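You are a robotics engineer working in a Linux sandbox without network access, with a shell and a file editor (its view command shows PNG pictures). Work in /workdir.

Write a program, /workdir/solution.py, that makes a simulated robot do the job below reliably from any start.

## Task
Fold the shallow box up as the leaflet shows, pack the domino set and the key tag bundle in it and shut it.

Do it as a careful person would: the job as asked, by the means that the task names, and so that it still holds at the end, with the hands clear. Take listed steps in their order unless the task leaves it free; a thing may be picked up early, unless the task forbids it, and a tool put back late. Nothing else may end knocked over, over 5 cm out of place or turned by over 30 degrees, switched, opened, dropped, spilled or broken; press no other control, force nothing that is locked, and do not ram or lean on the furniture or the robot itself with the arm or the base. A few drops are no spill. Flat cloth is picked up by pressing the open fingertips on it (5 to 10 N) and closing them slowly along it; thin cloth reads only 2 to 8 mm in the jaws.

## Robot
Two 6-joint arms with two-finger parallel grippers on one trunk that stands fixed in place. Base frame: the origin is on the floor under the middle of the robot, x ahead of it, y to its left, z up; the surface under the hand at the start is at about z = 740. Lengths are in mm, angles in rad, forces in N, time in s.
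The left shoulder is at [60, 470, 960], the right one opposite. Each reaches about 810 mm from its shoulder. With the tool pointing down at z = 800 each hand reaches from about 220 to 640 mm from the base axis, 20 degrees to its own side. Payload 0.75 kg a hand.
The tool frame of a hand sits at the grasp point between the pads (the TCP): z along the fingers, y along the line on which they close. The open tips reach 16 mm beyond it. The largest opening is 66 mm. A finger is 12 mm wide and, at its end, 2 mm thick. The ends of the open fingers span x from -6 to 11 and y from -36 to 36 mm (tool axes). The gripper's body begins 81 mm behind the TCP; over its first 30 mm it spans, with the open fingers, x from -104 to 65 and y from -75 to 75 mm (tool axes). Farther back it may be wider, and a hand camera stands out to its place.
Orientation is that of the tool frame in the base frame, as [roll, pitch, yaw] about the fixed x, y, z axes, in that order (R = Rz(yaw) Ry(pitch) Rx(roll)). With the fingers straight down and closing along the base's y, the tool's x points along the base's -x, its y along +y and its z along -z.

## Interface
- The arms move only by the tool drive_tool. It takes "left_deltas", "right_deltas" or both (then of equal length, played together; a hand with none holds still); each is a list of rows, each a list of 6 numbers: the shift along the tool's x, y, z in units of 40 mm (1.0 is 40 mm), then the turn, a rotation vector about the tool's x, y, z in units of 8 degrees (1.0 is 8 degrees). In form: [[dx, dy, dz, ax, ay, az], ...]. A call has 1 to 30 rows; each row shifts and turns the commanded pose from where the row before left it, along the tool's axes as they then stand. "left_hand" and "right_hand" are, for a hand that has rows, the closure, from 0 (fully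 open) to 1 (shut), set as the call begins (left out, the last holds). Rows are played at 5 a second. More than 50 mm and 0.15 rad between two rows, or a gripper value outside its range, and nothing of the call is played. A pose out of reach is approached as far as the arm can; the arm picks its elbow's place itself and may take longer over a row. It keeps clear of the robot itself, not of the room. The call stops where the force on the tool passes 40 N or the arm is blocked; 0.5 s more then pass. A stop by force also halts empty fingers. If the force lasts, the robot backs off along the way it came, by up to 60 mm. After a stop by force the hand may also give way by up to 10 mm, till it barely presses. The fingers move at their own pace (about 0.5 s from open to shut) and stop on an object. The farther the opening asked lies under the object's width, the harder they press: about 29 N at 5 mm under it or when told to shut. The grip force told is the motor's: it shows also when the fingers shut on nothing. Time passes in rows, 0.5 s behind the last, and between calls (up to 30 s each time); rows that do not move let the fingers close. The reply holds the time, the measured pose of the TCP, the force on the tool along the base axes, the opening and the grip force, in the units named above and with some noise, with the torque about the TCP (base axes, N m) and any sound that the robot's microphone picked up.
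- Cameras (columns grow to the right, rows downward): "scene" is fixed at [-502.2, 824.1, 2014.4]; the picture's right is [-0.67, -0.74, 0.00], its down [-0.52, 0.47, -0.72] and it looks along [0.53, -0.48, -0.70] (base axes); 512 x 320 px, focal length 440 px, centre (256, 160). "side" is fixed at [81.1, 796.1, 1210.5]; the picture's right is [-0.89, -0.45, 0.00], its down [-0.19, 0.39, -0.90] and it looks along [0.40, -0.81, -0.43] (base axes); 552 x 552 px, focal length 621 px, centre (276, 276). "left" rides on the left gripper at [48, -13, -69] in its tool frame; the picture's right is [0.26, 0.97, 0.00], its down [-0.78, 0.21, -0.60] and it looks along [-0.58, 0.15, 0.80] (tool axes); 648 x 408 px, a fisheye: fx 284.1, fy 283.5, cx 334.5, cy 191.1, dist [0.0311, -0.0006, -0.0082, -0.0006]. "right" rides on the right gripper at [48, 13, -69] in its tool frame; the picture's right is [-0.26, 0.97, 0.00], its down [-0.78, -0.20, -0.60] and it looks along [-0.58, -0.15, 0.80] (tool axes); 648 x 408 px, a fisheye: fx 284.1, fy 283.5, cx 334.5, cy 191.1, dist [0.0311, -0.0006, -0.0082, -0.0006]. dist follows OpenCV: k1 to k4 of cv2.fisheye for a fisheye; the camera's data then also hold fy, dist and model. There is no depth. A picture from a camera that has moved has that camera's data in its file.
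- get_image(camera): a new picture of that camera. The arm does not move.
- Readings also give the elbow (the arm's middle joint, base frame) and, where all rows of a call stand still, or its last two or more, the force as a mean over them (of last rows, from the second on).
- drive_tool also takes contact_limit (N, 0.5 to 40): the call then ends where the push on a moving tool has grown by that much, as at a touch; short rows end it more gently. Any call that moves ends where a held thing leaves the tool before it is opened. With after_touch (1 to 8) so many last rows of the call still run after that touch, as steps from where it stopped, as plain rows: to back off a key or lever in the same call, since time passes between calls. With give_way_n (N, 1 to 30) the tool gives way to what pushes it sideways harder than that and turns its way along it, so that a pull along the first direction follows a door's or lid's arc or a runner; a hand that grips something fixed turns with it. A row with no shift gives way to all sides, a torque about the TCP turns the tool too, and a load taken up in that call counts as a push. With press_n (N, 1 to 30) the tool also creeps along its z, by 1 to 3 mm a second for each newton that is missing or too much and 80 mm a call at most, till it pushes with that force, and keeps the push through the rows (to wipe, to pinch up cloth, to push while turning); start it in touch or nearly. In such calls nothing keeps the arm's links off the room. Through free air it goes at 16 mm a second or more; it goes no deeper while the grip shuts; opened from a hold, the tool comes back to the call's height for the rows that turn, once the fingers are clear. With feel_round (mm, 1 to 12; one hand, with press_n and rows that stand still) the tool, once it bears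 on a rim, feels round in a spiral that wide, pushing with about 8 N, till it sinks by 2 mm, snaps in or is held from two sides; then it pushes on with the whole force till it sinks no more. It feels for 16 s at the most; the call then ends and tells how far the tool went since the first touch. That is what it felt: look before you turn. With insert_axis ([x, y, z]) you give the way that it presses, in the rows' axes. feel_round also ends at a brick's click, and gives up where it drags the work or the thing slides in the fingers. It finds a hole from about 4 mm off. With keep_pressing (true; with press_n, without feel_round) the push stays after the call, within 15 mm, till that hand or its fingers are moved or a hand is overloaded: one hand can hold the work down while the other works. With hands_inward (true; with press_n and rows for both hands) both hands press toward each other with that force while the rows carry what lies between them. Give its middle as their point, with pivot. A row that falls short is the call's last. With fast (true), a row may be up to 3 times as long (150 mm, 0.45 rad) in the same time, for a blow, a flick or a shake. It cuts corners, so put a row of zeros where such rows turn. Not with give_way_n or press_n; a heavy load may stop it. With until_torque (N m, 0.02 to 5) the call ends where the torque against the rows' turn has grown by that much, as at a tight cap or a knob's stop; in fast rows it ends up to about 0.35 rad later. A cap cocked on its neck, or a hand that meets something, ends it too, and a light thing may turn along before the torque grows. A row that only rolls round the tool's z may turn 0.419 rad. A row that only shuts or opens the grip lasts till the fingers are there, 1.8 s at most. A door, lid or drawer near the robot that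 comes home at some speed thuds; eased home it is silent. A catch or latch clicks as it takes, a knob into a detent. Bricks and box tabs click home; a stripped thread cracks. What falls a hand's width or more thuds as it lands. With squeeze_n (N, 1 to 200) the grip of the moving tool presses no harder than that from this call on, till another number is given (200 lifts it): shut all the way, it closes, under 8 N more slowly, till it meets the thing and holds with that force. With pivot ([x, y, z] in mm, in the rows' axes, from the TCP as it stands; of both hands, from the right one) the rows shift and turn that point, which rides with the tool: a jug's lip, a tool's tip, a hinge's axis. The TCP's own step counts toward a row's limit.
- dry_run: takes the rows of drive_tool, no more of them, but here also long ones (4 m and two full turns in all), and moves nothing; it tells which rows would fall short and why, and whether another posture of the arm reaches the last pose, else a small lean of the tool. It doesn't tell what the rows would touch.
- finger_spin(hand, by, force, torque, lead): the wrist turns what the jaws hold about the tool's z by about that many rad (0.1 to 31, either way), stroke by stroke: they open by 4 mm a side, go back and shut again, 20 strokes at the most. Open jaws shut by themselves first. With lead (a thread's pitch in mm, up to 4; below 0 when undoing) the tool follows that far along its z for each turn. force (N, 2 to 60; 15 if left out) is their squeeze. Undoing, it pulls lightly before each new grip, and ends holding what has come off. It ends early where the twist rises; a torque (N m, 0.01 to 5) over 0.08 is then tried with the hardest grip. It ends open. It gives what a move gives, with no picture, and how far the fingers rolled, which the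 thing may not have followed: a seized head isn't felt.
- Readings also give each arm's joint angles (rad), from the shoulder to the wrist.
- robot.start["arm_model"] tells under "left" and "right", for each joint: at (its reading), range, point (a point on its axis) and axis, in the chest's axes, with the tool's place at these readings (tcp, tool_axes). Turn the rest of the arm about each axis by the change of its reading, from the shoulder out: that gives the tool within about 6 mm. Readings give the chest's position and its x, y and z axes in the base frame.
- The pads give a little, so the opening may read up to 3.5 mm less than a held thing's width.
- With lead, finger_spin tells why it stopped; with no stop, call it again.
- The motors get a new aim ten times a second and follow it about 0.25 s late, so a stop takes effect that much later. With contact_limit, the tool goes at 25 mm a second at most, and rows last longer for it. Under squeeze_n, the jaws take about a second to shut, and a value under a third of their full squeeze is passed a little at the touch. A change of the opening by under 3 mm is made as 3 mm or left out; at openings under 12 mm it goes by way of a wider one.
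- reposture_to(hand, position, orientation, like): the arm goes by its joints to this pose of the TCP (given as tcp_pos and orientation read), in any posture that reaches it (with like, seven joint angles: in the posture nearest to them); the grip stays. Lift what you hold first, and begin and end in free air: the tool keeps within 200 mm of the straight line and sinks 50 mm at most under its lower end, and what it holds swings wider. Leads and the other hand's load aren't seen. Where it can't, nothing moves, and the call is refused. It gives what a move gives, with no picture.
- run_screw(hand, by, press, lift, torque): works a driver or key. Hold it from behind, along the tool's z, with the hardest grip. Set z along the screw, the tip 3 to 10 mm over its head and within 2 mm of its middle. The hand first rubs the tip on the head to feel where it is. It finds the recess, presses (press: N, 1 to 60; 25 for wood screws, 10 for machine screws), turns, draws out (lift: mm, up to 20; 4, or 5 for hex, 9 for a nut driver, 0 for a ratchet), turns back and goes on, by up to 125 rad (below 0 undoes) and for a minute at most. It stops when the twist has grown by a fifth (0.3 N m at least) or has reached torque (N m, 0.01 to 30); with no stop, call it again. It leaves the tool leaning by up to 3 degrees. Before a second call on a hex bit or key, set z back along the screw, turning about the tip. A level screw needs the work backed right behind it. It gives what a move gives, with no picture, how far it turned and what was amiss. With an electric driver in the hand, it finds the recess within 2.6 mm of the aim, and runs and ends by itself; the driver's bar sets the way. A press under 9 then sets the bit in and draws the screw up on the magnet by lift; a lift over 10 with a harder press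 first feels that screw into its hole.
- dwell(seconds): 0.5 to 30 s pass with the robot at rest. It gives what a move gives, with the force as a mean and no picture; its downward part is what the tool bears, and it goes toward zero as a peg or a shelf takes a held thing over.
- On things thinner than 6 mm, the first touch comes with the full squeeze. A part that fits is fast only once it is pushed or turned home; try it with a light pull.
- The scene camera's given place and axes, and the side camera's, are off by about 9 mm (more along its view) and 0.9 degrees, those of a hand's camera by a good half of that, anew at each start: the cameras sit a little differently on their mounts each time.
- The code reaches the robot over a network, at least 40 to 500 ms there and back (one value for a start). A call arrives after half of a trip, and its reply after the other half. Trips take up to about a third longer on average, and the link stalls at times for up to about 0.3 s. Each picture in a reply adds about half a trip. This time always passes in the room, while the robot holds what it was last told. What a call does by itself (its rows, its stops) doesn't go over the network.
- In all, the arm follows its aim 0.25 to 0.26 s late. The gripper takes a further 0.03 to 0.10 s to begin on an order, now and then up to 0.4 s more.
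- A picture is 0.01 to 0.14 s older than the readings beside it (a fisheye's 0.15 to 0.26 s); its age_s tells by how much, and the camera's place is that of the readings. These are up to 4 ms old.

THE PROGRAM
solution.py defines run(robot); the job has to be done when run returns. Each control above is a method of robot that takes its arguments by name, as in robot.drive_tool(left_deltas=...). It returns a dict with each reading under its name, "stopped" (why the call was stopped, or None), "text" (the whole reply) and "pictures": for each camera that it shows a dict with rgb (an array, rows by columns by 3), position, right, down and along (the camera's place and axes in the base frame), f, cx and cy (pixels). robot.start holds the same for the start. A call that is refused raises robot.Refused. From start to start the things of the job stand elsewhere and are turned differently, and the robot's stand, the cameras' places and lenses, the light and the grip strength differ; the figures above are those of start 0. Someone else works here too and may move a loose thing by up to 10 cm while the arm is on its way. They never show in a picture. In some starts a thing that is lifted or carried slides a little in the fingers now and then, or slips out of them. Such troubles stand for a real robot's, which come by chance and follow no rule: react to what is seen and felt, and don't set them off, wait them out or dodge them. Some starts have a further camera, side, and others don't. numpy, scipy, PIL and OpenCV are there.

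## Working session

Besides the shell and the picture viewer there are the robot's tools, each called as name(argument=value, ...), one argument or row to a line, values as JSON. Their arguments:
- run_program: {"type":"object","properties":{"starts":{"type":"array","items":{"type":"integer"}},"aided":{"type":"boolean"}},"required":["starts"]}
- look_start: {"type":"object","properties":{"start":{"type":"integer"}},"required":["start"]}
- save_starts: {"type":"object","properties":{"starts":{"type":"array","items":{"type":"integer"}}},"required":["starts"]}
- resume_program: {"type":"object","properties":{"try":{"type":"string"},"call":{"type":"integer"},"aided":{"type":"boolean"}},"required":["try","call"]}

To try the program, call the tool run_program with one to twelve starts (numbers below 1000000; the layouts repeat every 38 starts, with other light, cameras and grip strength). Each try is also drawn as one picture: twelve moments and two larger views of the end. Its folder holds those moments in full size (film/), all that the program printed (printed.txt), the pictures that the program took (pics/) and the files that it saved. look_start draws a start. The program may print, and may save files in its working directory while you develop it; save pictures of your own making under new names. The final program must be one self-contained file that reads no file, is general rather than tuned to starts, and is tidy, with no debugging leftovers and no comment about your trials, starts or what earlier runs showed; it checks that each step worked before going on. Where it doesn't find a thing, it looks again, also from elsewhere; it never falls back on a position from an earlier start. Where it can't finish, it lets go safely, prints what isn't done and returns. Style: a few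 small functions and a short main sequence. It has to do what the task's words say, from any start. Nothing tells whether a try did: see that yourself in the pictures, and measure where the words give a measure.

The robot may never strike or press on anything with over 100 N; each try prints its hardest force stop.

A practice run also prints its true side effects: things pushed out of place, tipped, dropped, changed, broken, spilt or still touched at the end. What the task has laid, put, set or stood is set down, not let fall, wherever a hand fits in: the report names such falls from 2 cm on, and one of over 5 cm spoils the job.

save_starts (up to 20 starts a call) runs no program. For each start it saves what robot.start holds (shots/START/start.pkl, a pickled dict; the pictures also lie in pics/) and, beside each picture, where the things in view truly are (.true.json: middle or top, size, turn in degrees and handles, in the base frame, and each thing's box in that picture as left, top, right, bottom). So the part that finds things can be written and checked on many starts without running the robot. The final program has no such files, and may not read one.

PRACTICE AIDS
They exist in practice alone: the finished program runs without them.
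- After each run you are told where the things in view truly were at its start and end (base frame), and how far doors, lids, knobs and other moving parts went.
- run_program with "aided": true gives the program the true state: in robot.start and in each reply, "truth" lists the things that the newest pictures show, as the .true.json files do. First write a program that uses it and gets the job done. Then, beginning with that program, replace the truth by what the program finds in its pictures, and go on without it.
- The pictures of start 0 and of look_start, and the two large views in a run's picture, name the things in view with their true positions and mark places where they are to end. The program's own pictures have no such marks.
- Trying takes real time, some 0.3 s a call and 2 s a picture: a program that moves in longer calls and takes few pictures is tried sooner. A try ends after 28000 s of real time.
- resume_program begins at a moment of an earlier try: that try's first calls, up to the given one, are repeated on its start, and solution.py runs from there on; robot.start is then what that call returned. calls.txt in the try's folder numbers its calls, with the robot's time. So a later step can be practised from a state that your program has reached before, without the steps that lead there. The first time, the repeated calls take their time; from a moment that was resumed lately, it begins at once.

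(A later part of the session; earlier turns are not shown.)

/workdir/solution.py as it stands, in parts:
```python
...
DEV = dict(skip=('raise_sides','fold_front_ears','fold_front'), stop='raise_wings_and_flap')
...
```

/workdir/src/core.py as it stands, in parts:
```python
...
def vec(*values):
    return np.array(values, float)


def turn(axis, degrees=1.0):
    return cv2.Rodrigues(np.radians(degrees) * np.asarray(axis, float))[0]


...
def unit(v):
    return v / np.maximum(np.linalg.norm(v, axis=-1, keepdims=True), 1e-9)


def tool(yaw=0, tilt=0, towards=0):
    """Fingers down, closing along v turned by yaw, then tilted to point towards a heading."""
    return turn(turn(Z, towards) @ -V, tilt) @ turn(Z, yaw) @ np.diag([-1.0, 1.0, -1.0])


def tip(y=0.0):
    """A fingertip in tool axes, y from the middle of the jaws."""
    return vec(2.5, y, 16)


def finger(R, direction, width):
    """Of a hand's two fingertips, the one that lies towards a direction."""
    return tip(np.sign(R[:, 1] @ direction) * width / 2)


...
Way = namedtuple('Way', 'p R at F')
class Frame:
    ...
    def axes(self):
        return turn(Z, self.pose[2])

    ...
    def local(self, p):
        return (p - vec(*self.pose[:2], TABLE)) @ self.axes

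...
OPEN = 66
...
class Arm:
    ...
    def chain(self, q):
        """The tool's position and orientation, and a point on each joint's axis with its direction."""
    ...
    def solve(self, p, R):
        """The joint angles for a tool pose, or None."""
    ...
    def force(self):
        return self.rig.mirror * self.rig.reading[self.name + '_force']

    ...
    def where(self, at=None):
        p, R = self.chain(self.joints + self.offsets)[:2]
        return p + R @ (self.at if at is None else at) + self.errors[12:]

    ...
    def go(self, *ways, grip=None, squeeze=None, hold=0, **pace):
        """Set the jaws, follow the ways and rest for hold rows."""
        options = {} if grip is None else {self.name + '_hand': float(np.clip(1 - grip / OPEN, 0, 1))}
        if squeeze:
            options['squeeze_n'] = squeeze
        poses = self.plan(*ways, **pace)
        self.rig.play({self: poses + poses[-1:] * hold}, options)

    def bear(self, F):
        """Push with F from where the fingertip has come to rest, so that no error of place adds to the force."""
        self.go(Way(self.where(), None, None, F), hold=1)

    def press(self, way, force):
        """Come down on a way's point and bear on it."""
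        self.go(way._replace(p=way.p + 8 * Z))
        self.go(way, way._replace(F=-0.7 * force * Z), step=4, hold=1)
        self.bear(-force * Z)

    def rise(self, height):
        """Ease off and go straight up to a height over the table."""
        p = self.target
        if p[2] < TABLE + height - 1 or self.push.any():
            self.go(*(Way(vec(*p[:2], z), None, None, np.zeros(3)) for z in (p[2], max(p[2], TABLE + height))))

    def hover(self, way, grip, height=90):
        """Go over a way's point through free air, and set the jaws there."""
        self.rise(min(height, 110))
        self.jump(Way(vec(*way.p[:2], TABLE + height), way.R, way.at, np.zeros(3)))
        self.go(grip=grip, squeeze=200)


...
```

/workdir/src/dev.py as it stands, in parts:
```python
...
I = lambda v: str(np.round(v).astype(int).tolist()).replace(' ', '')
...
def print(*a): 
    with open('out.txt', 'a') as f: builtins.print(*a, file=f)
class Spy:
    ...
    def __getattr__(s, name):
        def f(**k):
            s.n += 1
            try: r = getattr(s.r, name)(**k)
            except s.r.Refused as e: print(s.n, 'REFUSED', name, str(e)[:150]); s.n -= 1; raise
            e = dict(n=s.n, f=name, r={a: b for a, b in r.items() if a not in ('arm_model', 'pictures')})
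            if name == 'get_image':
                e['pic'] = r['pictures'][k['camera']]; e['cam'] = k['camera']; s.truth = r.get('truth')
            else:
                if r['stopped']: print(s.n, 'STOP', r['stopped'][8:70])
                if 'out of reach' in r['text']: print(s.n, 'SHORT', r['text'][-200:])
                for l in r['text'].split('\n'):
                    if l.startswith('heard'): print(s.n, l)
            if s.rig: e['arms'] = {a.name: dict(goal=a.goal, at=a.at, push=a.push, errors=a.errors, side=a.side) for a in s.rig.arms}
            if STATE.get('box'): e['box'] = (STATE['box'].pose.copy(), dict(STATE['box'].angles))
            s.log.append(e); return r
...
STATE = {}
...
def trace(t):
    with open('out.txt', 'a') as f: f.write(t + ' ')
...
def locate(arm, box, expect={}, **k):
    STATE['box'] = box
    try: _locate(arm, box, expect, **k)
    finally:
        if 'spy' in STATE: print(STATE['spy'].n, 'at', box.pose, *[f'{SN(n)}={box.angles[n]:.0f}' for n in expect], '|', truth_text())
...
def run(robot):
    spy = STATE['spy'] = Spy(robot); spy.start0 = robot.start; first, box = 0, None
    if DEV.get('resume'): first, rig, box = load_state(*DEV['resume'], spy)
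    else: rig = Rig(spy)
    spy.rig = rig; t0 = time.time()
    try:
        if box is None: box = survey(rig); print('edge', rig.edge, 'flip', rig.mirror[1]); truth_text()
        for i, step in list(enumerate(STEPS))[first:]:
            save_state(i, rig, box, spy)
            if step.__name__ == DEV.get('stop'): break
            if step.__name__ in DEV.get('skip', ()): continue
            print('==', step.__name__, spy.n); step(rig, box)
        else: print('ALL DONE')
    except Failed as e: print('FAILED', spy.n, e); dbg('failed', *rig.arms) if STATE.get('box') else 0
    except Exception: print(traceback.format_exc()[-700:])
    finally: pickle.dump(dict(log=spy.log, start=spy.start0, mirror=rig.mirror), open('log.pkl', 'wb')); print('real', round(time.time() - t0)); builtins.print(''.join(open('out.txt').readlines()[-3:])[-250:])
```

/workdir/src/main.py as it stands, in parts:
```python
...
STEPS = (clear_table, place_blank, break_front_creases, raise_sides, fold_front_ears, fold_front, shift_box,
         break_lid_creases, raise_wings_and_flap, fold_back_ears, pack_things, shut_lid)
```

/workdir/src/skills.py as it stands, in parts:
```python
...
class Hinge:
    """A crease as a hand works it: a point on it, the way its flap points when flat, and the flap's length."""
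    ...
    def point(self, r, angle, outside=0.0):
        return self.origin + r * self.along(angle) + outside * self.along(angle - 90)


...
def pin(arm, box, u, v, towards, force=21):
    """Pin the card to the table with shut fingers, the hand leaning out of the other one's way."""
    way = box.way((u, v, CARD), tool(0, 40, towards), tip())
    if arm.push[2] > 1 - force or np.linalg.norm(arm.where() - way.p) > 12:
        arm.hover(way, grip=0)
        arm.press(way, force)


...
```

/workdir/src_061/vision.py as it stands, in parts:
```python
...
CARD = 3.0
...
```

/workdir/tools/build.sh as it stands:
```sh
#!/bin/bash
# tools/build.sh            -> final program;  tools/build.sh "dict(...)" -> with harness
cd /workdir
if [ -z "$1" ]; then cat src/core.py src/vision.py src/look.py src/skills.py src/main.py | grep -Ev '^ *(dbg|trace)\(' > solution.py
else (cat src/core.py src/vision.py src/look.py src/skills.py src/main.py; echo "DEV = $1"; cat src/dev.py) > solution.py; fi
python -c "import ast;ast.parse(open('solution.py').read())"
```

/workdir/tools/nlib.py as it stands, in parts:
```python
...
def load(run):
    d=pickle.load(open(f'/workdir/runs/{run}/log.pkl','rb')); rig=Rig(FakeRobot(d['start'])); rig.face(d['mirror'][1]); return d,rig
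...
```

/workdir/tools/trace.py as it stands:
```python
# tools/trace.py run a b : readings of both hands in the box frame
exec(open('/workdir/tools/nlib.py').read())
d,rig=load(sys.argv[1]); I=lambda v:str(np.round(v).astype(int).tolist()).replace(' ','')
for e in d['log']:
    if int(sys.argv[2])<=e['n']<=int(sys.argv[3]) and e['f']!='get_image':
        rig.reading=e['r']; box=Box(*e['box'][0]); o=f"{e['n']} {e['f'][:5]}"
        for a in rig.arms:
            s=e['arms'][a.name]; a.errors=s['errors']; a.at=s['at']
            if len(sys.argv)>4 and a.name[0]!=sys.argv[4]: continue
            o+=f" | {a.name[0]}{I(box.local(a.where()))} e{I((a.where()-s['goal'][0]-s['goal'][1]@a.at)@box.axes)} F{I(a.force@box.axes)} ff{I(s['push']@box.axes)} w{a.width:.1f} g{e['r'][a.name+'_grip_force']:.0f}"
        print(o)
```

```bash
cd /workdir; for s in 16 12 1 7; do echo "#### $s"; sed -n '/place_blank/,$p' runs/062_start$s/out.txt | cut -c1-230 | tr -d "'"; done
```

```text
#### 16
== place_blank 119
123 at [491.1 -27.4 9.4] | d[-1.4 -0.2 0.1] 
[[1,-1], [-16,-19]] F5,15 [[1,1], [-14,-11]] F5,15 [[1,1], [7,6]] F16,7 [[1,1], [11,9]] F18,7 149 at [456.4 -125.5 1] | d[-1.2 0.6 -0.3] 
[[-2,-2], [-13,-13]] F5,12 [[1,1], [-11,-9]] F6,16 [[1,2], [0,1]] F8,6 173 at [448.3 -134.4 0] | d[-0.2 0.7 -0.3] 
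[[0,-1], [-7,-5]] F5,6 [[2,1], [-4,-4]] F5,5 [[2,0], [-5,-4]] F18,9 [[2,1], [-4,-4]] F20,7 199 at [441.9 -137.3 0.5] | d[-0.6 0.8 -0.8] 
== break_front_creases 199
-39 -35 -37 -33 -37 -43 34 | z1.8 F17 | w5.0 b7.0 z2.2 F15 | w4.6 z2 F14 | w-10.2 z-0 F18 | w-12.2 z-3 F14 215 prise  RS3
221 at [433.7 -138.4 -1] s+=2 | d[-0.8 0.7 -0.3] 
-35 -34 -33 -32 -32 15 | z1.1 F16 | w3.8 b6.2 z1.2 F16 | w3.0 z1 F16 | w-7.8 z-0 F13 | w-9.4 z-4 F17 236 prise  
242 at [424.4 -140.2 -2.5] s+=3 | d[0.9 -0 -0.8] 
-37 -32 -30 -32 -33 -30 33 | z2.0 F16 | w5.4 b7.7 z1.6 F16 | w5.0 z2 F15 | w-9.8 z-1 F16 | w-11.8 z-4 F21 258 prise  RS5
264 at [415.9 -141 -4.1] s+=4 | d[-0.6 0.1 -0.4] 
269 heard: thud
-96 270 heard: thud
28 | z-17.4 F1 | w0.2 b-9.2 z-32.2 F1 | w-9.0 z-45 F1 | w-9.8 z-54 F5 274 STOP in row 7 (right hand): the force on the tool passed its limit 
FAILED 274 stopped in row 7 (right hand): the force on the tool passed its limit at 48 N (the readings are from after the stop); the commanded pose is now the measured one
275 failed r[-114,-85,-47] e[-10,0,8] F[1,0,-1] w35 l[-143,532,250] e[1,0,0] F[0,0,0] w0  
real 235
#### 12
== place_blank 101
105 at [464.5 -90 40.7] | d[2 -0.1 -0.3] 
[[-12,12], [20,16]] F6,20 [[4,-1], [0,0]] F4,12 [[6,-3], [-2,-3]] F2,8 [[6,-4], [-3,-5]] F20,20 131 at [434.3 -90.9 12.4] | d[0.9 -1.9 0.4] 
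[[-9,10], [12,7]] F5,19 [[-9,10], [10,7]] F19,16 [[-8,5], [1,1]] F14,17 [[6,-6], [-3,-1]] F6,19 157 at [428.7 -86.4 7.9] | d[-0.8 -1.5 0.9] 
[[-10,8], [2,0]] F5,18 [[-4,6], [1,0]] F6,19 [[-3,4], [1,-1]] F12,20 [[-3,4], [0,-1]] F20,20 183 at [427.9 -88 7] | d[0.5 -2.1 0] 
[[-9,7], [-1,2]] F4,12 [[-2,5], [1,0]] F5,6 [[-2,3], [1,-2]] F20,8 [[-2,2], [1,-2]] F20,20 FAILED 204 the box does not slide into place
205 failed l[3,-19,90] e[3,0,0] F[0,0,-1] w0 r[-89,486,250] e[3,-2,0] F[1,-2,1] w0  
real 219
#### 1
== place_blank 108
112 at [442 -203.3 8.8] | d[0 0.5 -0.2] 
[[-18,19], [5,4]] F18,6 [[3,0], [3,0]] F7,8 [[7,-5], [2,0]] F9,20 [[6,-5], [2,0]] F19,19 138 at [429.9 -119.1 4] | d[0.9 0.7 -0] 
[[-9,9], [4,2]] F7,4 [[-2,4], [5,1]] F5,7 [[-1,2], [4,1]] F10,20 [[-1,0], [3,1]] F17,22 164 at [422.7 -108.3 2.4] | d[0.7 0.5 -0.6] 
[[-5,8], [1,1]] F6,5 [[-4,6], [1,0]] F8,5 [[-4,2], [1,0]] F9,12 [[-2,1], [2,-1]] F5,15 189 at [418.3 -105.3 2.1] | d[2.3 0.5 -0.9] 
[[-4,6], [2,2]] F8,6 [[-4,6], [2,2]] F6,11 [[10,-8], [3,1]] F1,9 [[9,-8], [2,1]] F16,16 FAILED 210 the box does not slide into place
211 failed r[-9,-11,91] e[0,1,1] F[0,0,-1] w0 l[-97,498,250] e[3,-2,0] F[2,0,0] w0  
real 210
#### 7
== place_blank 138
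142 at [367.9 -83.5 -13.1] | d[-0 -1 -0.2] 
[[20,-14], [-9,-11]] F17,8 [[0,-2], [4,2]] F14,3 [[-2,2], [3,4]] F8,16 [[-2,3], [3,5]] F11,15 168 at [408 -99.1 -4] | d[2 -0.6 -0.1] 
[[5,0], [-5,-6]] F17,4 [[5,0], [-5,-6]] F23,6 [[3,-1], [-5,-6]] F24,9 [[0,-1], [-3,-1]] F22,7 194 at [412.5 -96.1 -0.9] | d[0.6 -0.6 0] 
== break_front_creases 194
-37 -37 -33 -35 -35 -30 -30 -29 34 | z3.8 F17 | w4.9 b6.6 z4.0 F16 | w4.5 z5 F16 | w-8.4 z2 F16 | w-10.0 z-1 F18 212 prise  RS4
218 at [405.7 -97.8 -2] s+=5 | d[-0.2 -0.3 -0.1] 
-37 -33 -32 -32 -32 -31 -31 39 | z4.7 F16 | w5.5 b7.3 z4.5 F13 | w4.9 z4 F14 | w-10.2 z1 F14 | w-12.0 z-2 F20 235 prise  
241 at [396.9 -99.3 -3.5] s+=5 | d[0.9 0.2 -0.6] 
-33 -30 -34 -33 -33 -34 -30 36 | z4.3 F15 | w4.5 b7.0 z3.4 F16 | w4.0 z4 F14 | w-3.0 z3 F15 | w-10.5 z-1 F19 258 prise  
264 at [389.6 -100.7 -4.9] s+=6 | d[-0.4 -1.2 0] 
33 | z3.1 F33 | w6.6 b4.1 z3.5 F28 | w5.6 z3 F23 | w4.9 z3 F23 | w-3.2 z0 F22 274 prise  LS46
280 at [389.6 -99.8 -5.9] s-=17 | d[-0.3 -0.3 0] LS18
-33 -28 -30 -30 -28 -29 -29 12 | z3.5 F24 | w6.0 b6.1 z3.3 F26 | w5.7 z4 F24 | w5.3 z3 F21 | w1.3 z2 F21 297 prise  IW43 WT5
303 at [392 -99.2 -5.8] inner=17 | d[0.1 -0.7 0.1] IW16 WT0
== shift_box 303
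307 at [391.5 -97.8 -5.7] | d[-0.5 0.7 0.2] 
[[2,3], [-1,-2]] F20,6 [[0,2], [-1,-3]] F21,8 [[0,2], [-1,-3]] F22,18 [[-1,2], [-2,-3]] F25,21 333 at [414.8 -75.1 -1] | d[-0.1 1.4 -0.1] 
== break_lid_creases 333
-29 -34 -36 -28 -27 -29 24 | z0.7 F16 | w3.9 b5.7 z0.4 F12 | w3.4 z1 F15 | w-10.2 z-2 F17 | w-12.3 z-4 F19 349 prise  RLW6 RS6
355 at [411.4 -73.7 0.8] w+=6 | d[-0.5 0.8 -0.4] 
-27 -31 -30 -31 -28 16 | z1.2 F15 | w5.6 b6.5 z0.5 F14 | w5.0 z0 F14 | w-2.4 z-0 F13 | w-2.7 z-2 F21 370 prise  RLW52
376 at [409.7 -71.1 3.1] w+=21 | d[-0.2 1.4 -0] RLW22
-30 -27 -27 -27 -29 -28 -27 -28 10 | z1.5 F22 | w6.0 b5.4 z1.6 F26 | w5.7 z1 F22 | w4.8 z1 F24 | w-11.1 z-3 F16 394 prise  LLW9
400 at [412 -72.2 3.2] w-=11 | d[1 1.3 0.1] 
-32 -26 -23 -28 -27 -27 -28 -27 25 | z1.0 F21 | w6.2 b6.7 z1.9 F22 | w5.6 z2 F19 | w0.7 z1 F22 | w-2.7 z-1 F22 418 prise  LLW55
424 at [411.2 -74.6 2.9] w-=23 | d[0.3 0.9 -0.2] LLW24
-27 -27 -25 -26 -25 -26 -24 19 | z1.0 F21 | w3.1 b2.3 z1.1 F24 | w2.7 z1 F24 | w2.2 z1 F22 | w-1.3 z-0 F22 441 prise  LF44
447 at [412.7 -73.3 2.8] flap=19 | d[1.8 1.2 -0.3] LF18
real 411
```

```bash
cd /workdir && python tools/trace.py 062_start7 197 214 r | cut -c5-; echo; python tools/trace.py 062_start7 267 276 r | cut -c5-;  python tools/trace.py 062_start7 292 298 r | cut -c5-; echo; python tools/trace.py 062_start7 344 350 l | cut -c5-; python tools/trace.py 062_start7 389 395 l | cut -c5-
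```

```text
drive | r[137,-57,11] e[2,1,3] F[0,-1,1] ff[0,0,0] w65.7 g0
drive | r[135,-58,1] e[0,0,1] F[2,2,18] ff[0,0,-17] w65.2 g0
drive | r[136,-58,2] e[0,0,0] F[3,2,24] ff[0,0,-24] w65.7 g0
drive | r[136,-58,1] e[0,0,0] F[2,1,16] ff[0,0,-24] w65.7 g0
drive | r[136,-58,1] e[0,0,0] F[5,3,15] ff[0,0,-24] w65.7 g0
drive | r[135,-57,1] e[0,1,0] F[4,3,15] ff[0,0,-24] w65.5 g0
drive | r[136,-58,1] e[0,0,0] F[4,3,15] ff[0,0,-24] w65.7 g0
drive | r[136,-58,1] e[0,0,0] F[4,3,16] ff[0,0,-24] w65.8 g1
drive | r[135,-58,2] e[0,0,0] F[5,2,17] ff[0,0,-24] w65.9 g1
drive | r[135,-58,2] e[0,0,1] F[5,2,16] ff[0,0,-24] w65.8 g0
drive | r[135,-58,2] e[-1,0,0] F[6,3,17] ff[0,0,-24] w65.0 g0
drive | r[70,-58,4] e[0,0,0] F[3,2,16] ff[0,0,-24] w54.7 g11
drive | r[70,-58,5] e[0,0,1] F[3,2,16] ff[0,0,-24] w54.3 g12
drive | r[66,-59,2] e[-4,-1,-3] F[1,1,16] ff[0,0,-24] w41.4 g0
drive | r[63,-61,-1] e[-3,-2,-3] F[4,3,18] ff[0,0,-24] w39.8 g0
drive | r[60,-62,67] e[-3,-1,-2] F[0,0,-3] ff[0,0,0] w65.7 g0
drive | r[62,-60,109] e[-1,1,-1] F[0,0,-1] ff[0,0,0] w65.7 g0

drive | r[-134,-58,8] e[1,0,0] F[0,0,0] ff[0,0,0] w65.9 g0
drive | r[-136,-61,-3] e[-1,-3,-3] F[-2,0,19] ff[0,0,-17] w65.8 g0
drive | r[-136,-60,-3] e[0,0,-1] F[-3,-2,33] ff[0,0,-24] w65.9 g0
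drive | r[-74,-60,3] e[-3,-2,0] F[-4,-6,28] ff[0,0,-24] w56.4 g15
drive | r[-72,-60,3] e[0,-1,0] F[0,-2,23] ff[0,0,-24] w55.4 g13
drive | r[-72,-60,3] e[1,0,0] F[-1,0,23] ff[0,0,-24] w54.7 g12
drive | r[-76,-61,0] e[-5,-1,-3] F[-3,3,22] ff[0,0,-24] w46.6 g12
drive | r[-75,-60,70] e[1,1,0] F[-1,0,-2] ff[0,0,0] w65.7 g0
drive | r[-77,-61,109] e[0,0,-1] F[0,1,-1] ff[0,0,0] w65.7 g0
drive | r[0,-195,1] e[1,0,0] F[-3,-2,24] ff[0,0,-24] w62.4 g0
drive | r[-1,-133,3] e[-1,-1,0] F[-2,-1,26] ff[0,0,-24] w53.1 g15
drive | r[-1,-132,4] e[0,1,1] F[0,-1,24] ff[0,0,-24] w52.8 g15
drive | r[-1,-132,3] e[0,0,-1] F[0,-1,21] ff[0,0,-24] w52.4 g13
drive | r[-2,-132,2] e[-1,0,-1] F[5,0,21] ff[0,0,-24] w48.4 g13
drive | r[-2,-132,69] e[0,0,-3] F[-1,0,-2] ff[0,0,0] w63.6 g0

drive | l[118,223,-3] e[-1,0,0] F[6,-3,16] ff[0,0,-24] w56.1 g0
drive | l[66,224,0] e[0,2,0] F[-2,-1,12] ff[0,0,-24] w45.2 g8
drive | l[66,223,1] e[0,0,1] F[6,-3,15] ff[0,0,-24] w44.7 g13
drive | l[62,224,-2] e[-4,1,-3] F[-1,0,17] ff[0,0,-24] w31.1 g0
drive | l[59,226,-4] e[-2,1,-2] F[5,-3,19] ff[0,0,-24] w29.0 g0
drive | l[59,227,66] e[0,2,0] F[1,0,-1] ff[0,0,0] w57.0 g0
drive | l[-124,224,-1] e[0,0,0] F[-2,1,22] ff[0,0,-24] w57.4 g0
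drive | l[-68,224,2] e[-2,2,0] F[-3,5,26] ff[0,0,-24] w47.3 g16
drive | l[-66,224,1] e[1,0,0] F[-1,1,22] ff[0,0,-24] w47.0 g14
drive | l[-66,224,1] e[0,0,0] F[-2,0,24] ff[0,0,-24] w46.1 g12
drive | l[-64,226,-3] e[2,2,-5] F[1,-4,16] ff[0,0,-24] w30.2 g0
drive | l[-65,226,66] e[-1,0,-1] F[0,0,-2] ff[0,0,0] w57.3 g0
```

```bash
cd /workdir && python - <<'E'
s=open('src/dev.py').read()
s=s.replace("        for i, step in list(enumerate(STEPS))[first:]:","        if DEV.get('exp'): experiment(rig, box); return\n        for i, step in list(enumerate(STEPS))[first:]:")
open('src/dev.py','w').write(s)
s=open('tools/build.sh').read()
s=s.replace("cat src/dev.py)","cat src/dev.py src/exp.py)")
open('tools/build.sh','w').write(s)
E
cat > src/exp.py <<'E'
def tangle(name):
    spy = STATE['spy']; spy.get_image(camera='side' if 'side' in spy.start0['pictures'] else 'scene')
    t = [t['now'] for t in spy.truth if t['name'] == 'shallow box ' + name]
    if not t: spy.get_image(camera='right'); t = [t['now'] for t in spy.truth if t['name'] == 'shallow box ' + name]
    return t[0] if t else -99
def prise2(arm, box, hinge, yaw, name, force=24, squeeze=14, back=6, inward=0, pitch=0, angles=(3, 6, 9, 12, 15, 18, 21, 25, 30, 44)):
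    length, down = hinge.length, -force * Z
    wide = min(OPEN, length + 16); R0 = tool(yaw) @ turn(V, pitch)
    def way(p, angle, side, width, F=down):
        return box.way(p, hinge.turn(angle) @ R0, finger(R0, side * hinge.outward, width + 2), F)
    lean = -313 / wide
    first = way(hinge.point(wide - 1 - back, 0, 1.5), lean, 1, wide, 0 * Z)
    arm.hover(first, grip=wide); arm.press(first, force); p = box.local(arm.target)
    for i in range(14):
        if arm.torque @ box.axes @ hinge.axis < -5 * arm.force[2]: break
        lean += 0.45; arm.go(way(p, lean, 1, wide))
    p = hinge.point(-back, 0); p[2] = box.local(arm.where(way(p, lean, -1, wide).at))[2]
    arm.go(way(p, lean, -1, length + back - 2), grip=length + back - 5.5, squeeze=22, hold=4)
    width = arm.width; p = box.local(arm.where(way(p, lean, -1, width).at))
    print(f'f{force} s{squeeze} b{back} i{inward} | lean {lean:.1f} w{width - length:.1f} b{(hinge.origin - p) @ hinge.outward:.1f}')
    for angle in angles:
        arm.go(way(p, angle, -1, width, down - inward * hinge.outward), grip=length - 9, squeeze=squeeze, swing=2.5)
        R = arm.chain(arm.joints + arm.offsets)[1]; y = box.axes.T @ R[:, 1]; y = y * np.sign(y @ hinge.outward)
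        trace(f'[{np.degrees(np.arcsin(y[2])):.0f}>{tangle(name):.1f} w{arm.width - length:.1f} g{arm.rig.reading[arm.name + "_grip_force"]:.0f} F{arm.force @ box.axes @ hinge.outward:.0f},{arm.force[2]:.0f}]')
        if arm.width < length - 6: break
    held = arm.width > length - 6; print(held)
    if not held: arm.bear(0 * Z); arm.rise(70); return False
    arm.go(way(p, angle, -1, wide, 0.5 * down), way(p, 5, -1, wide, 0.5 * down), way(p, 5, -1, wide, 0 * Z),
           way(p + 70 * Z, 5, -1, wide, 0 * Z), grip=wide, squeeze=200, swing=7)
    return held
def experiment(rig, box):
    h = Hinge(76.5, -58, U, 49.8)
    for k in (dict(), dict(inward=6), dict(squeeze=24), dict(squeeze=24, back=11, inward=4)):
        held = prise2(rig.front, box, h, 90, 'right side', **k)
        locate(rig.front, box, {('side', 1): 17})
        if held: break
E
tools/build.sh "dict(resume=('062_start7',194), exp=1)"
```

```text
(no output)
```

resume_program(
  try="062_start7",
  call=194,
  aided=true,
)

```text
start 7: the program ran to its end; ended at 266 s after 72 calls; force stops 0; side effects: none; picture: runs/063_start7/film.png
truly, at the start (base frame, mm): shallow box middle [368.0, -83.0, 741.0], turned -13.0 degrees; domino set middle [639.0, -301.0, 753.0], turned -30.0 degrees; shallow box inside top [368.0, -82.0, 743.0], turned -13.0 degrees; key tag bundle middle [349.0, 271.0, 752.0], turned 25.0 degrees; shallow box inner wall middle [332.0, -242.0, 741.0], turned to 0.0 degrees (shut 90.0, open 0.0); shallow box wall top middle [338.0, -215.0, 741.0], turned to -0.0 degrees (shut 90.0, open 0.0); shallow box front wall middle [344.0, -187.0, 741.0], turned to -0.0 degrees (shut 90.0, open 0.0); shallow box left back ear middle [293.0, 43.0, 741.0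], turned to 0.0 degrees (shut 90.0, open 0.0); shallow box right front ear middle [443.0, -211.0, 741.0], turned to -0.0 degrees (shut 90.0, open 0.0); shallow box left lid wing middle [326.0, 143.0, 741.0], turned to 0.0 degrees (shut 90.0, open 0.0); shallow box left front ear middle [245.0, -165.0, 741.0], turned to -0.0 degrees (shut 90.0, open 0.0); shallow box back wall middle [392.0, 21.0, 741.0], turned to -0.0 degrees (shut 90.0, open 0.0); shallow box lid middle [414.0, 120.0, 741.0], turned to 0.0 degrees (shut 90.0, open 0.0); shallow box left side middle [269.0, -61.0, 741.0], turned to -0.0 degrees (shut 90.0, open 0.0); shallow box right side middle [467.0, -106.0, 741.0], turned to -0.0 degrees (shut 90.0, open 0.0); shallow box lid flap middle [436.0, 214.0, 741.0], turned to 0.0 degrees (shut 90.0, open 0.0)
truly, at the end (base frame, mm): shallow box middle [402.0, -94.0, 742.0], turned -1.0 degrees; domino set middle [639.0, -301.0, 753.0], turned -30.0 degrees; shallow box inside top [402.0, -93.0, 743.0], turned -1.0 degrees; key tag bundle middle [441.0, 430.0, 752.0], turned 0.0 degrees; shallow box front wall middle [399.0, -201.0, 742.0], turned to 0.4 degrees (shut 90.0, open 0.0); shallow box left side middle [300.0, -92.0, 742.0], turned to 0.0 degrees (shut 90.0, open 0.0); shallow box left front ear middle [298.0, -199.0, 742.0], turned to 0.3 degrees (shut 90.0, open 0.0); shallow box wall top middle [399.0, -229.0, 742.0], turned to -0.0 degrees (shut 90.0, open 0.0); shallow box inner wall middle [398.0, -257.0, 742.0], turned to -0.0 degrees (shut 90.0, open 0.0); shallow box right side middle [502.0, -97.0, 749.0], turned to 16.8 degrees (shut 90.0, open 0.0); shallow box right front ear middle [500.0, -204.0, 749.0], turned to 0.1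 degrees (shut 90.0, open 0.0); shallow box back wall middle [404.0, 12.0, 742.0], turned to -0.0 degrees (shut 90.0, open 0.0); shallow box left back ear middle [303.0, 14.0, 742.0], turned to 0.0 degrees (shut 90.0, open 0.0); shallow box right back ear middle [505.0, 10.0, 749.0], turned to 0.0 degrees (shut 90.0, open 0.0); shallow box lid middle [406.0, 114.0, 741.0], turned to 0.0 degrees (shut 90.0, open 0.0); shallow box left lid wing middle [315.0, 119.0, 742.0], turned to 0.1 degrees (shut 90.0, open 0.0)
truly, parts that move: shallow box inner wall turns from 90 (shut) to 0 (open) degrees: 0 at the start, 0 to 0 on the way, -0 at the end; shallow box wall top turns from 90 (shut) to 0 (open) degrees: -0 at the start, -0 to -0 on the way, -0 at the end; shallow box front wall turns from 90 (shut) to 0 (open) degrees: -0 at the start, -0 to 0.4 on the way, 0.4 at the end; shallow box left back ear turns from 90 (shut) to 0 (open) degrees: 0 at the start, 0 to 0 on the way, 0 at the end; shallow box right front ear turns from 90 (shut) to 0 (open) degrees: -0 at the start, -0 to 0.1 on the way, 0.1 at the end; shallow box left lid wing turns from 90 (shut) to 0 (open) degrees: 0 at the start, 0 to 0.1 on the way, 0.1 at the end; shallow box left front ear turns from 90 (shut) to 0 (open) degrees: -0 at the start, -0 to 0.3 on the way, 0.3 at the end; shallow box back wall turns from 90 (shut) to 0 (open) degrees: -0 at the start, -0 to -0 on the way, -0 at the end
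 [11>16.8 w2.6 g13 F9,17] [14>19.9 w2.4 g12 F8,18] [17>20.4 w-0.2 g12 F6,19] [20>23.2 w-0.5 g13 F5,20] [23>25.4 w-3.2 g12 F7,18] [28>30.1 w-3.2 g12 F5,19] [42>44.0 w-3.2 g11 F4,22] True
266 at [402.4 -94.1 -1.5] s+=18 | d[0.4 -0.6 -0.6] RS17
real 67
```

```bash
cd /workdir && cat runs/063*/out.txt
```

```text
f24 s14 b6 i0 | lean -1.2 w3.1 b5.0
[3>5.5 w2.8 g13 F3,16] [6>8.9 w2.7 g12 F3,17] [9>11.8 w2.6 g13 F3,16] [12>14.9 w2.4 g12 F3,17] [14>17.7 w2.3 g12 F2,16] [17>2.1 w-9.9 g0 F2,15] False
227 at [412 -96.3 -1.4] s+=4 | d[1.1 -0.8 -0.5] RS2
f24 s14 b6 i6 | lean -1.6 w5.1 b7.1
[3>7.6 w3.0 g12 F6,16] [6>11.0 w2.8 g13 F8,18] [8>13.8 w2.7 g13 F8,18] [11>16.8 w2.6 g13 F9,17] [14>19.9 w2.4 g12 F8,18] [17>20.4 w-0.2 g12 F6,19] [20>23.2 w-0.5 g13 F5,20] [23>25.4 w-3.2 g12 F7,18] [28>30.1 w-3.2 g12 F5,19] [42>44.0 w-3.2 g11 F4,22] True
266 at [402.4 -94.1 -1.5] s+=18 | d[0.4 -0.6 -0.6] RS17
real 67
```

```bash
cd /workdir
sed -i 's/errors=a.errors, side=a.side)/errors=a.errors, side=a.side, sent=a.sent, slack=a.slack, aim=a.aim)/' src/dev.py
cat > /tmp/fr.py <<'E'
exec(open('/workdir/tools/nlib.py').read())
d,rig=load(sys.argv[1]); name=sys.argv[2]; arm=[a for a in rig.arms if a.name==name][0]
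# rebuild shoulder/elbow command from goal+push (slack unknown) and compare with the reading
for e in d['log']:
    if int(sys.argv[3])<=e['n']<=int(sys.argv[4]) and e['f']!='get_image':
        rig.reading=e['r']; s=e['arms'][name]; arm.errors=s['errors']; arm.at=s['at']; q=arm.joints+arm.offsets
        g=arm.solve(*s['goal']); p,R,pts,ax=arm.chain(q)
        tau=np.cross(ax,p-pts)@arm.force+ax@arm.torque; ff=np.cross(ax,p+R@arm.at-pts)@s['push']
        print(e['n'],e['f'][:3],'err mrad',np.round((g-q)*1000).astype(int),'tau',np.round(-tau/1000,1),'ff',np.round(ff/1000,1))
E
python /tmp/fr.py 062_start7 right 190 218 | tr -s ' '
```

```text
190 dri err mrad [ 1 1 0 2 -6 2] tau [ 0.2 -1.1 -0.5 0.1 0. 0. ] ff [0. 0. 0. 0. 0. 0.]
191 rep err mrad [ 4 -11 -10 -9 7 7] tau [-0.1 -0.5 -0.5 -0.1 -0.1 0. ] ff [0. 0. 0. 0. 0. 0.]
192 dri err mrad [ 0 -11 -5 -2 0 0] tau [-0.3 -0.3 0.2 -0.1 0.3 -0. ] ff [0. 0. 0. 0. 0. 0.]
193 dwe err mrad [ 0 -10 -5 -2 0 0] tau [-0.1 -0.4 0.1 -0. 0.2 0. ] ff [0. 0. 0. 0. 0. 0.]
195 rep err mrad [ 0 17 -8 4 2 -6] tau [-0.2 -0.7 -1.2 -0. -0.8 -0. ] ff [0. 0. 0. 0. 0. 0.]
196 dri err mrad [ 0 17 -6 4 2 -6] tau [ 0.1 -0.6 -1.2 0.1 -0.9 0. ] ff [0. 0. 0. 0. 0. 0.]
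197 dri err mrad [ 1 -4 20 -1 -16 3] tau [ 0.3 0.4 0. 0.1 -0.2 0. ] ff [0. 0. 0. 0. 0. 0.]
198 dri err mrad [ 1 5 -5 -1 2 2] tau [-0.2 11.2 6.3 0.2 0.8 0. ] ff [ 0. 9.7 4.9 0.2 0.2 -0. ]
199 dri err mrad [ 2 3 -6 -6 7 5] tau [ 0.3 14.9 8.3 0.4 1.1 0. ] ff [ 0. 13.9 7. 0.2 0.3 0. ]
200 dri err mrad [ 4 -3 5 -8 -5 12] tau [0.4 9.6 5.3 0.3 0.7 0.1] ff [ 0. 13.9 7. 0.2 0.3 0. ]
201 dri err mrad [ 4 -2 4 -8 -4 11] tau [0.1 9.7 6.1 0.3 1.3 0.1] ff [ 0. 13.9 7. 0.3 0.3 0. ]
202 dri err mrad [ 3 -1 3 -9 -2 7] tau [0.2 9.9 6.1 0.3 1.3 0. ] ff [ 0. 13.9 7.1 0.3 0.4 0. ]
203 dri err mrad [ 2 2 -4 -7 5 7] tau [ 0. 10. 6.2 0.3 1.3 0. ] ff [ 0. 13.9 7.1 0.3 0.4 0. ]
204 dri err mrad [ 4 -3 8 -12 -8 10] tau [ 0.1 10.2 6.3 0.3 1.3 0. ] ff [ 0. 13.9 7.1 0.3 0.4 0. ]
205 dri err mrad [ 4 2 -3 -10 1 11] tau [ 0.4 10.7 6.6 0.3 1.3 0. ] ff [ 0. 13.9 7.1 0.3 0.5 0. ]
206 dri err mrad [ 6 -1 4 -14 -7 14] tau [ 0.7 10.1 6.4 0.5 1.4 0.1] ff [ 0. 13.9 7.1 0.3 0.5 0. ]
207 dri err mrad [ 6 1 0 -19 -4 9] tau [ 0.4 10.4 6.3 -0.2 0.7 0. ] ff [ 0. 13.9 7.1 0.3 0.5 0. ]
208 dri err mrad [ -1 1 -1 4 -1 -11] tau [ 0.3 9.2 5. -0.3 0.1 -0.2] ff [ 0. 12.6 5.9 -0.4 -0.7 0. ]
209 dri err mrad [ 2 -2 6 -6 -9 0] tau [ 0.4 9.3 5.5 -0. 0.6 -0. ] ff [ 0. 12.6 6.2 0. -0. 0. ]
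210 dri err mrad [ 2 0 -7 -20 -1 2] tau [-0. 8.3 4.7 0.4 0.5 -0.1] ff [ 0. 12.5 6.5 0.6 0.6 0. ]
211 dri err mrad [ 2 -1 4 -55 -1 7] tau [-0.1 10.5 7. 1.6 -0.6 -0. ] ff [ 0. 12.2 6.5 1.5 -1.3 0. ]
213 dri err mrad [ -1 2 -11 0 3 -1] tau [-0.2 -1.5 -0.8 -0.1 0. 0. ] ff [0. 0. 0. 0. 0. 0.]
214 dri err mrad [-1 -5 3 -3 -2 6] tau [-0.2 -0.6 -0.3 -0. 0. 0. ] ff [0. 0. 0. 0. 0. 0.]
215 rep err mrad [ 2 -15 10 2 -4 1] tau [-0. -0.3 0.9 -0. 0.7 -0. ] ff [0. 0. 0. 0. 0. 0.]
216 dri err mrad [ 2 -15 10 2 -4 1] tau [-0. 0.1 0.9 0. 0.6 0. ] ff [0. 0. 0. 0. 0. 0.]
217 dwe err mrad [ 2 -15 10 2 -4 1] tau [-0.3 -0.2 0.8 -0.1 0.6 0. ] ff [0. 0. 0. 0. 0. 0.]
```

```bash
cd /workdir && cp src/exp.py dev/exp_prise.py && cat > src/exp.py <<'E'
def tbox():
    spy = STATE['spy']; spy.get_image(camera='scene'); b = [t for t in spy.truth if t['name'] == 'shallow box']
    if not b: spy.get_image(camera='right'); b = [t for t in spy.truth if t['name'] == 'shallow box']
    return vec(*b[0]['centre'][:2], b[0]['yaw'])
def slide(arm, box, R, grip, force, d, v=-30):
    way = box.way((0, v, CARD), R, tip()); arm.hover(way, grip); arm.press(way, force); b0, p0 = tbox(), arm.where()
    t = unit(np.cross(Z, p0 - arm.shoulder)); out = []
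    for i in range(6):
        dz = (force - arm.force[2]) / 2.5
        arm.go(Way(arm.target + t * d / 6 - dz * Z, None, None, arm.push), step=6)
        out.append(f'{(arm.target - arm.where()) @ t:.0f}:{-arm.force @ t:.1f}/{arm.force[2]:.0f}')
    b1 = tbox(); print(*out, 'tip', I((arm.where() - p0)[:2]), 'box', I(b1 - b0)); box.pose = box.pose + b1 - b0
    arm.bear(-3 * Z); arm.rise(90)
def experiment(rig, box):
    kinds = (('A', tool(0, 25, 70), 0), ('B', tool(90, 30, 90), OPEN), ('C', tool(90, 25, 90), 0))
    for pinned in (0, 1):
        if pinned: pin(rig.back, box, 0, 180, -90, 26)
        for n, R, grip in kinds:
            for d in (-60, 60):
                trace(f'{n}{pinned}'); slide(rig.front, box, R, grip, 7 if pinned else 12, d)
E
tools/build.sh "dict(resume=('062_start7',194), exp=1)"
```

```text
(no output)
```

resume_program(
  try="062_start7",
  call=194,
  aided=true,
)

```text
start 7: the program ran to its end; ended at 376 s after 185 calls; force stops 0; side effects: flat box lid is still touched; picture: runs/064_start7/film.png
truly, at the start (base frame, mm): shallow box middle [368.0, -83.0, 741.0], turned -13.0 degrees; domino set middle [639.0, -301.0, 753.0], turned -30.0 degrees; shallow box inside top [368.0, -82.0, 743.0], turned -13.0 degrees; key tag bundle middle [349.0, 271.0, 752.0], turned 25.0 degrees; shallow box inner wall middle [332.0, -242.0, 741.0], turned to 0.0 degrees (shut 90.0, open 0.0); shallow box wall top middle [338.0, -215.0, 741.0], turned to -0.0 degrees (shut 90.0, open 0.0); shallow box front wall middle [344.0, -187.0, 741.0], turned to -0.0 degrees (shut 90.0, open 0.0); shallow box left back ear middle [293.0, 43.0, 741.0], turned to 0.0 degrees (shut 90.0, open 0.0); shallow box right front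 ear middle [443.0, -211.0, 741.0], turned to -0.0 degrees (shut 90.0, open 0.0); shallow box left lid wing middle [326.0, 143.0, 741.0], turned to 0.0 degrees (shut 90.0, open 0.0); shallow box left front ear middle [245.0, -165.0, 741.0], turned to -0.0 degrees (shut 90.0, open 0.0); shallow box back wall middle [392.0, 21.0, 741.0], turned to -0.0 degrees (shut 90.0, open 0.0); shallow box lid middle [414.0, 120.0, 741.0], turned to 0.0 degrees (shut 90.0, open 0.0); shallow box left side middle [269.0, -61.0, 741.0], turned to -0.0 degrees (shut 90.0, open 0.0); shallow box right side middle [467.0, -106.0, 741.0], turned to -0.0 degrees (shut 90.0, open 0.0); shallow box lid flap middle [436.0, 214.0, 741.0], turned to 0.0 degrees (shut 90.0, open 0.0)
truly, at the end (base frame, mm): shallow box middle [413.0, -85.0, 742.0], turned -6.0 degrees; domino set middle [639.0, -301.0, 753.0], turned -30.0 degrees; shallow box inside top [413.0, -83.0, 743.0], turned -6.0 degrees; key tag bundle middle [441.0, 430.0, 752.0], turned 0.0 degrees; shallow box lid middle [434.0, 122.0, 741.0], turned to 0.0 degrees (shut 90.0, open 0.0); shallow box left lid wing middle [344.0, 135.0, 742.0], turned to 0.1 degrees (shut 90.0, open 0.0); shallow box back wall middle [424.0, 21.0, 741.0], turned to -0.0 degrees (shut 90.0, open 0.0); shallow box right lid wing middle [525.0, 116.0, 742.0], turned to 0.1 degrees (shut 90.0, open 0.0); shallow box lid flap middle [444.0, 218.0, 741.0], turned to 0.0 degrees (shut 90.0, open 0.0); shallow box left side middle [312.0, -75.0, 742.0], turned to 0.0 degrees (shut 90.0, open 0.0); shallow box left back ear middle [323.0, 31.0, 742.0], turned to 0.0 degrees (shut 90.0, open 0.0); shallow box right back ear middle [525.0, 10.0, 742.0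], turned to 0.0 degrees (shut 90.0, open 0.0); shallow box left front ear middle [301.0, -182.0, 742.0], turned to 0.0 degrees (shut 90.0, open 0.0); shallow box front wall middle [402.0, -191.0, 742.0], turned to 0.1 degrees (shut 90.0, open 0.0); shallow box wall top middle [399.0, -220.0, 742.0], turned to -0.0 degrees (shut 90.0, open 0.0); shallow box right side middle [514.0, -96.0, 742.0], turned to 0.1 degrees (shut 90.0, open 0.0)
truly, parts that move: shallow box inner wall turns from 90 (shut) to 0 (open) degrees: 0 at the start, 0 to 0 on the way, -0 at the end; shallow box wall top turns from 90 (shut) to 0 (open) degrees: -0 at the start, -0 to -0 on the way, -0 at the end; shallow box front wall turns from 90 (shut) to 0 (open) degrees: -0 at the start, -0 to 0.1 on the way, 0.1 at the end; shallow box left back ear turns from 90 (shut) to 0 (open) degrees: 0 at the start, 0 to 0 on the way, 0 at the end; shallow box right front ear turns from 90 (shut) to 0 (open) degrees: -0 at the start, -0 to -0 on the way, 0 at the end; shallow box left lid wing turns from 90 (shut) to 0 (open) degrees: 0 at the start, 0 to 0.1 on the way, 0.1 at the end; shallow box left front ear turns from 90 (shut) to 0 (open) degrees: -0 at the start, -0 to -0 on the way, 0 at the end; shallow box back wall turns from 90 (shut) to 0 (open) degrees: -0 at the start, -0 to -0 on the way, -0 at the end
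C1 -10:-2.8/11 -20:-5.9/7 -24:-5.5/7 -25:-4.6/8 -23:-7.2/8 -21:-5.0/7 tip [26,-30] box [0,0,0]
C1 10:3.0/13 17:3.8/3 25:6.4/11 16:0.8/0 20:6.9/18 -1:-0.8/-1 tip [-46,41] box [-1,1,0]
real 198
```

```bash
cd /workdir && cat runs/064*/out.txt
```

```text
A0 -10:-3.1/13 -20:-4.9/13 -22:-5.1/14 -23:-5.8/12 -21:-5.4/14 -17:-5.3/11 tip [29,-32] box [28,-31,1]
A0 10:2.4/6 18:5.1/22 11:3.5/7 18:5.3/17 10:2.4/4 18:5.3/18 tip [-28,32] box [-25,30,-1]
B0 -9:-3.8/18 -16:-5.2/11 -20:-6.2/15 -22:-6.3/21 -7:-1.7/4 -13:-4.3/16 tip [30,-36] box [24,-29,1]
B0 11:3.1/12 15:4.3/11 15:5.1/11 13:3.0/8 19:6.8/19 12:3.2/8 tip [-31,37] box [-25,35,-3]
C0 -10:-1.8/14 -19:-5.6/13 -21:-6.5/15 -21:-5.9/14 -18:-6.1/13 -18:-5.0/12 tip [28,-30] box [27,-30,1]
C0 11:2.6/15 13:2.6/3 20:5.8/23 13:2.5/7 21:5.1/19 14:1.9/6 tip [-29,36] box [-26,35,-2]
A1 -10:-2.5/10 -19:-5.6/7 -27:-6.2/8 -26:-7.3/9 -28:-7.0/10 -26:-5.9/8 tip [23,-24] box [0,0,0]
A1 10:2.5/10 19:5.5/5 19:6.1/5 26:7.6/17 10:2.6/2 18:5.8/15 tip [-29,30] box [-2,1,-1]
B1 -10:-3.9/13 -17:-5.7/6 -25:-6.9/14 -16:-4.5/6 -22:-6.8/12 -18:-5.5/7 tip [28,-30] box [1,0,1]
B1 11:3.0/7 21:6.1/8 6:3.5/2 15:7.4/18 2:0.9/3 12:4.3/14 tip [-36,33] box [-1,0,-1]
C1 -10:-2.8/11 -20:-5.9/7 -24:-5.5/7 -25:-4.6/8 -23:-7.2/8 -21:-5.0/7 tip [26,-30] box [0,0,0]
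C1 10:3.0/13 17:3.8/3 25:6.4/11 16:0.8/0 20:6.9/18 -1:-0.8/-1 tip [-46,41] box [-1,1,0]
real 198
```

```bash
cd /workdir && cat > tools/fr.py <<'E'
exec(open('/workdir/tools/nlib.py').read())
for run in sys.argv[1:]:
  d,rig=load(run)
  for arm in rig.arms:
    rows=[]
    for e in d['log']:
        if e['f']!='drive_tool' or e['r']['stopped']: continue
        rig.reading=e['r']; s=e['arms'][arm.name]; arm.errors=s['errors']; arm.at=s['at']; q=arm.joints+arm.offsets
        p,R,pts,ax=arm.chain(q); tau=-(np.cross(ax,p-pts)@arm.force+ax@arm.torque)/1000
        r=np.r_[(s['aim']-q)*1000,s['slack'],tau,np.linalg.norm(s['push']),np.linalg.norm((p-arm.shoulder)[:2])]
        if not rows or abs(rows[-1][6:12]-r[6:12]).max()>0 or abs(rows[-1][:6]-r[:6]).max()>1: rows.append(r)
    A=np.array(rows)
    for j in (1,2):
        for nm,m in (('free',(A[:,18]==0)&(abs(A[:,6+j])>.9)),('push',A[:,18]>5)):
            if m.sum()<6: continue
            X=np.c_[np.ones(m.sum()),A[m,6+j],(A[m,19]-480)/100]
            if nm=='push': X=np.c_[X,A[m,j]]; y=A[m,12+j]
            else: y=A[m,j]
            c=np.linalg.lstsq(X,y,rcond=None)[0]; print(run,arm.name,j,nm,m.sum(),c.round(2),np.std(y-X@c).round(1))
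E
python tools/fr.py 064_start7
```

```text
064_start7 right 1 free 27 [-4.14  0.83 52.7 ] 5.1
064_start7 right 1 push 90 [ 0.3   1.46 -1.04  0.25] 1.1
064_start7 right 2 free 23 [  5.72   0.99 -64.48] 5.8
064_start7 right 2 push 90 [  2.95   0.52 -12.66   0.1 ] 0.9
064_start7 left 1 push 33 [-10.68 -10.68  51.93   0.37] 0.6
064_start7 left 2 push 33 [ 0.4   0.4  10.5   0.18] 0.4
```

```bash
cd /workdir && cat > tools/sag.py <<'E'
exec(open('/workdir/tools/nlib.py').read())
for run in sys.argv[1:]:
  d,rig=load(run)
  for arm in rig.arms:
    rows=[]; last=None; lastf=None
    for e in d['log']:
        if e['f']=='get_image' or 'box' not in e: continue
        rig.reading=e['r']; s=e['arms'][arm.name]; arm.errors=s['errors']; arm.at=s['at']; w=arm.where(); g=s['goal'][0]+s['goal'][1]@arm.at
        if last is not None and e['f']=='drive_tool' and not e['r']['stopped'] and not s['push'].any() and abs(g[2]-last[2])>15 and g[2]>747 and abs(arm.force[2])<4:
            wr=arm.chain(arm.joints+arm.offsets)[2][3]-arm.shoulder; rad=unit((w-arm.shoulder)*(1,1,0))
            rows.append((np.linalg.norm(wr[:2]),np.sign(g[2]-last[2]),(w-g)[2],(w-g)@rad))
        last=g
    A=np.array(rows)
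    if len(A)<8: continue
    X=np.c_[np.ones(len(A)),(A[:,0]-450)/100,A[:,1]]
    print(run,arm.name[0],len(A),*[f'{n}:{(c:=np.linalg.lstsq(X,A[:,k],rcond=None)[0]).round(1)} sd{np.std(A[:,k]-X@c):.1f}' for n,k in(('z',2),('r',3))])
E
python tools/sag.py 060_start0 061_start1 061_start16 062_start16 062_start12 062_start7 062_start1
```

```text
060_start0 r 56 z:[ 0.2  0.4 -0.9] sd1.5 r:[ 0.1 -0.1  0.1] sd1.1
060_start0 l 45 z:[-0.1  0.4 -1.1] sd1.6 r:[ 0.1  0.2 -0.3] sd0.9
061_start1 r 25 z:[ 0.4  0.2 -1.4] sd1.1 r:[ 0.1  0.1 -0.1] sd0.9
061_start16 r 24 z:[ 0.7 -0.5 -1.5] sd1.8 r:[0.3 0.  0.2] sd1.0
062_start16 r 25 z:[ 0.2  0.7 -0.9] sd1.6 r:[ 0.1  0.  -0.5] sd1.0
062_start16 l 16 z:[-0.9 -0.5 -1.3] sd1.9 r:[-0.3 -0.4 -0.7] sd1.2
062_start12 l 11 z:[ 0.9  0.  -1. ] sd1.3 r:[-0.1  0.7  0.2] sd0.5
062_start12 r 19 z:[-0.3  0.1 -0.3] sd1.1 r:[-0.8 -0.4  0.5] sd0.9
062_start7 r 24 z:[-0.1  0.6 -1.9] sd1.4 r:[-0.4  0.1 -0.5] sd1.1
062_start7 l 31 z:[ 0.3  0.2 -1.2] sd1.2 r:[-0.   0.1 -0.3] sd1.1
062_start1 r 11 z:[ 0.8  1.7 -0.5] sd0.8 r:[-0.   2.1  0.6] sd0.7
062_start1 l 18 z:[ 0.8  0.8 -0.7] sd1.4 r:[ 0.1  0.5 -0.3] sd0.9
```

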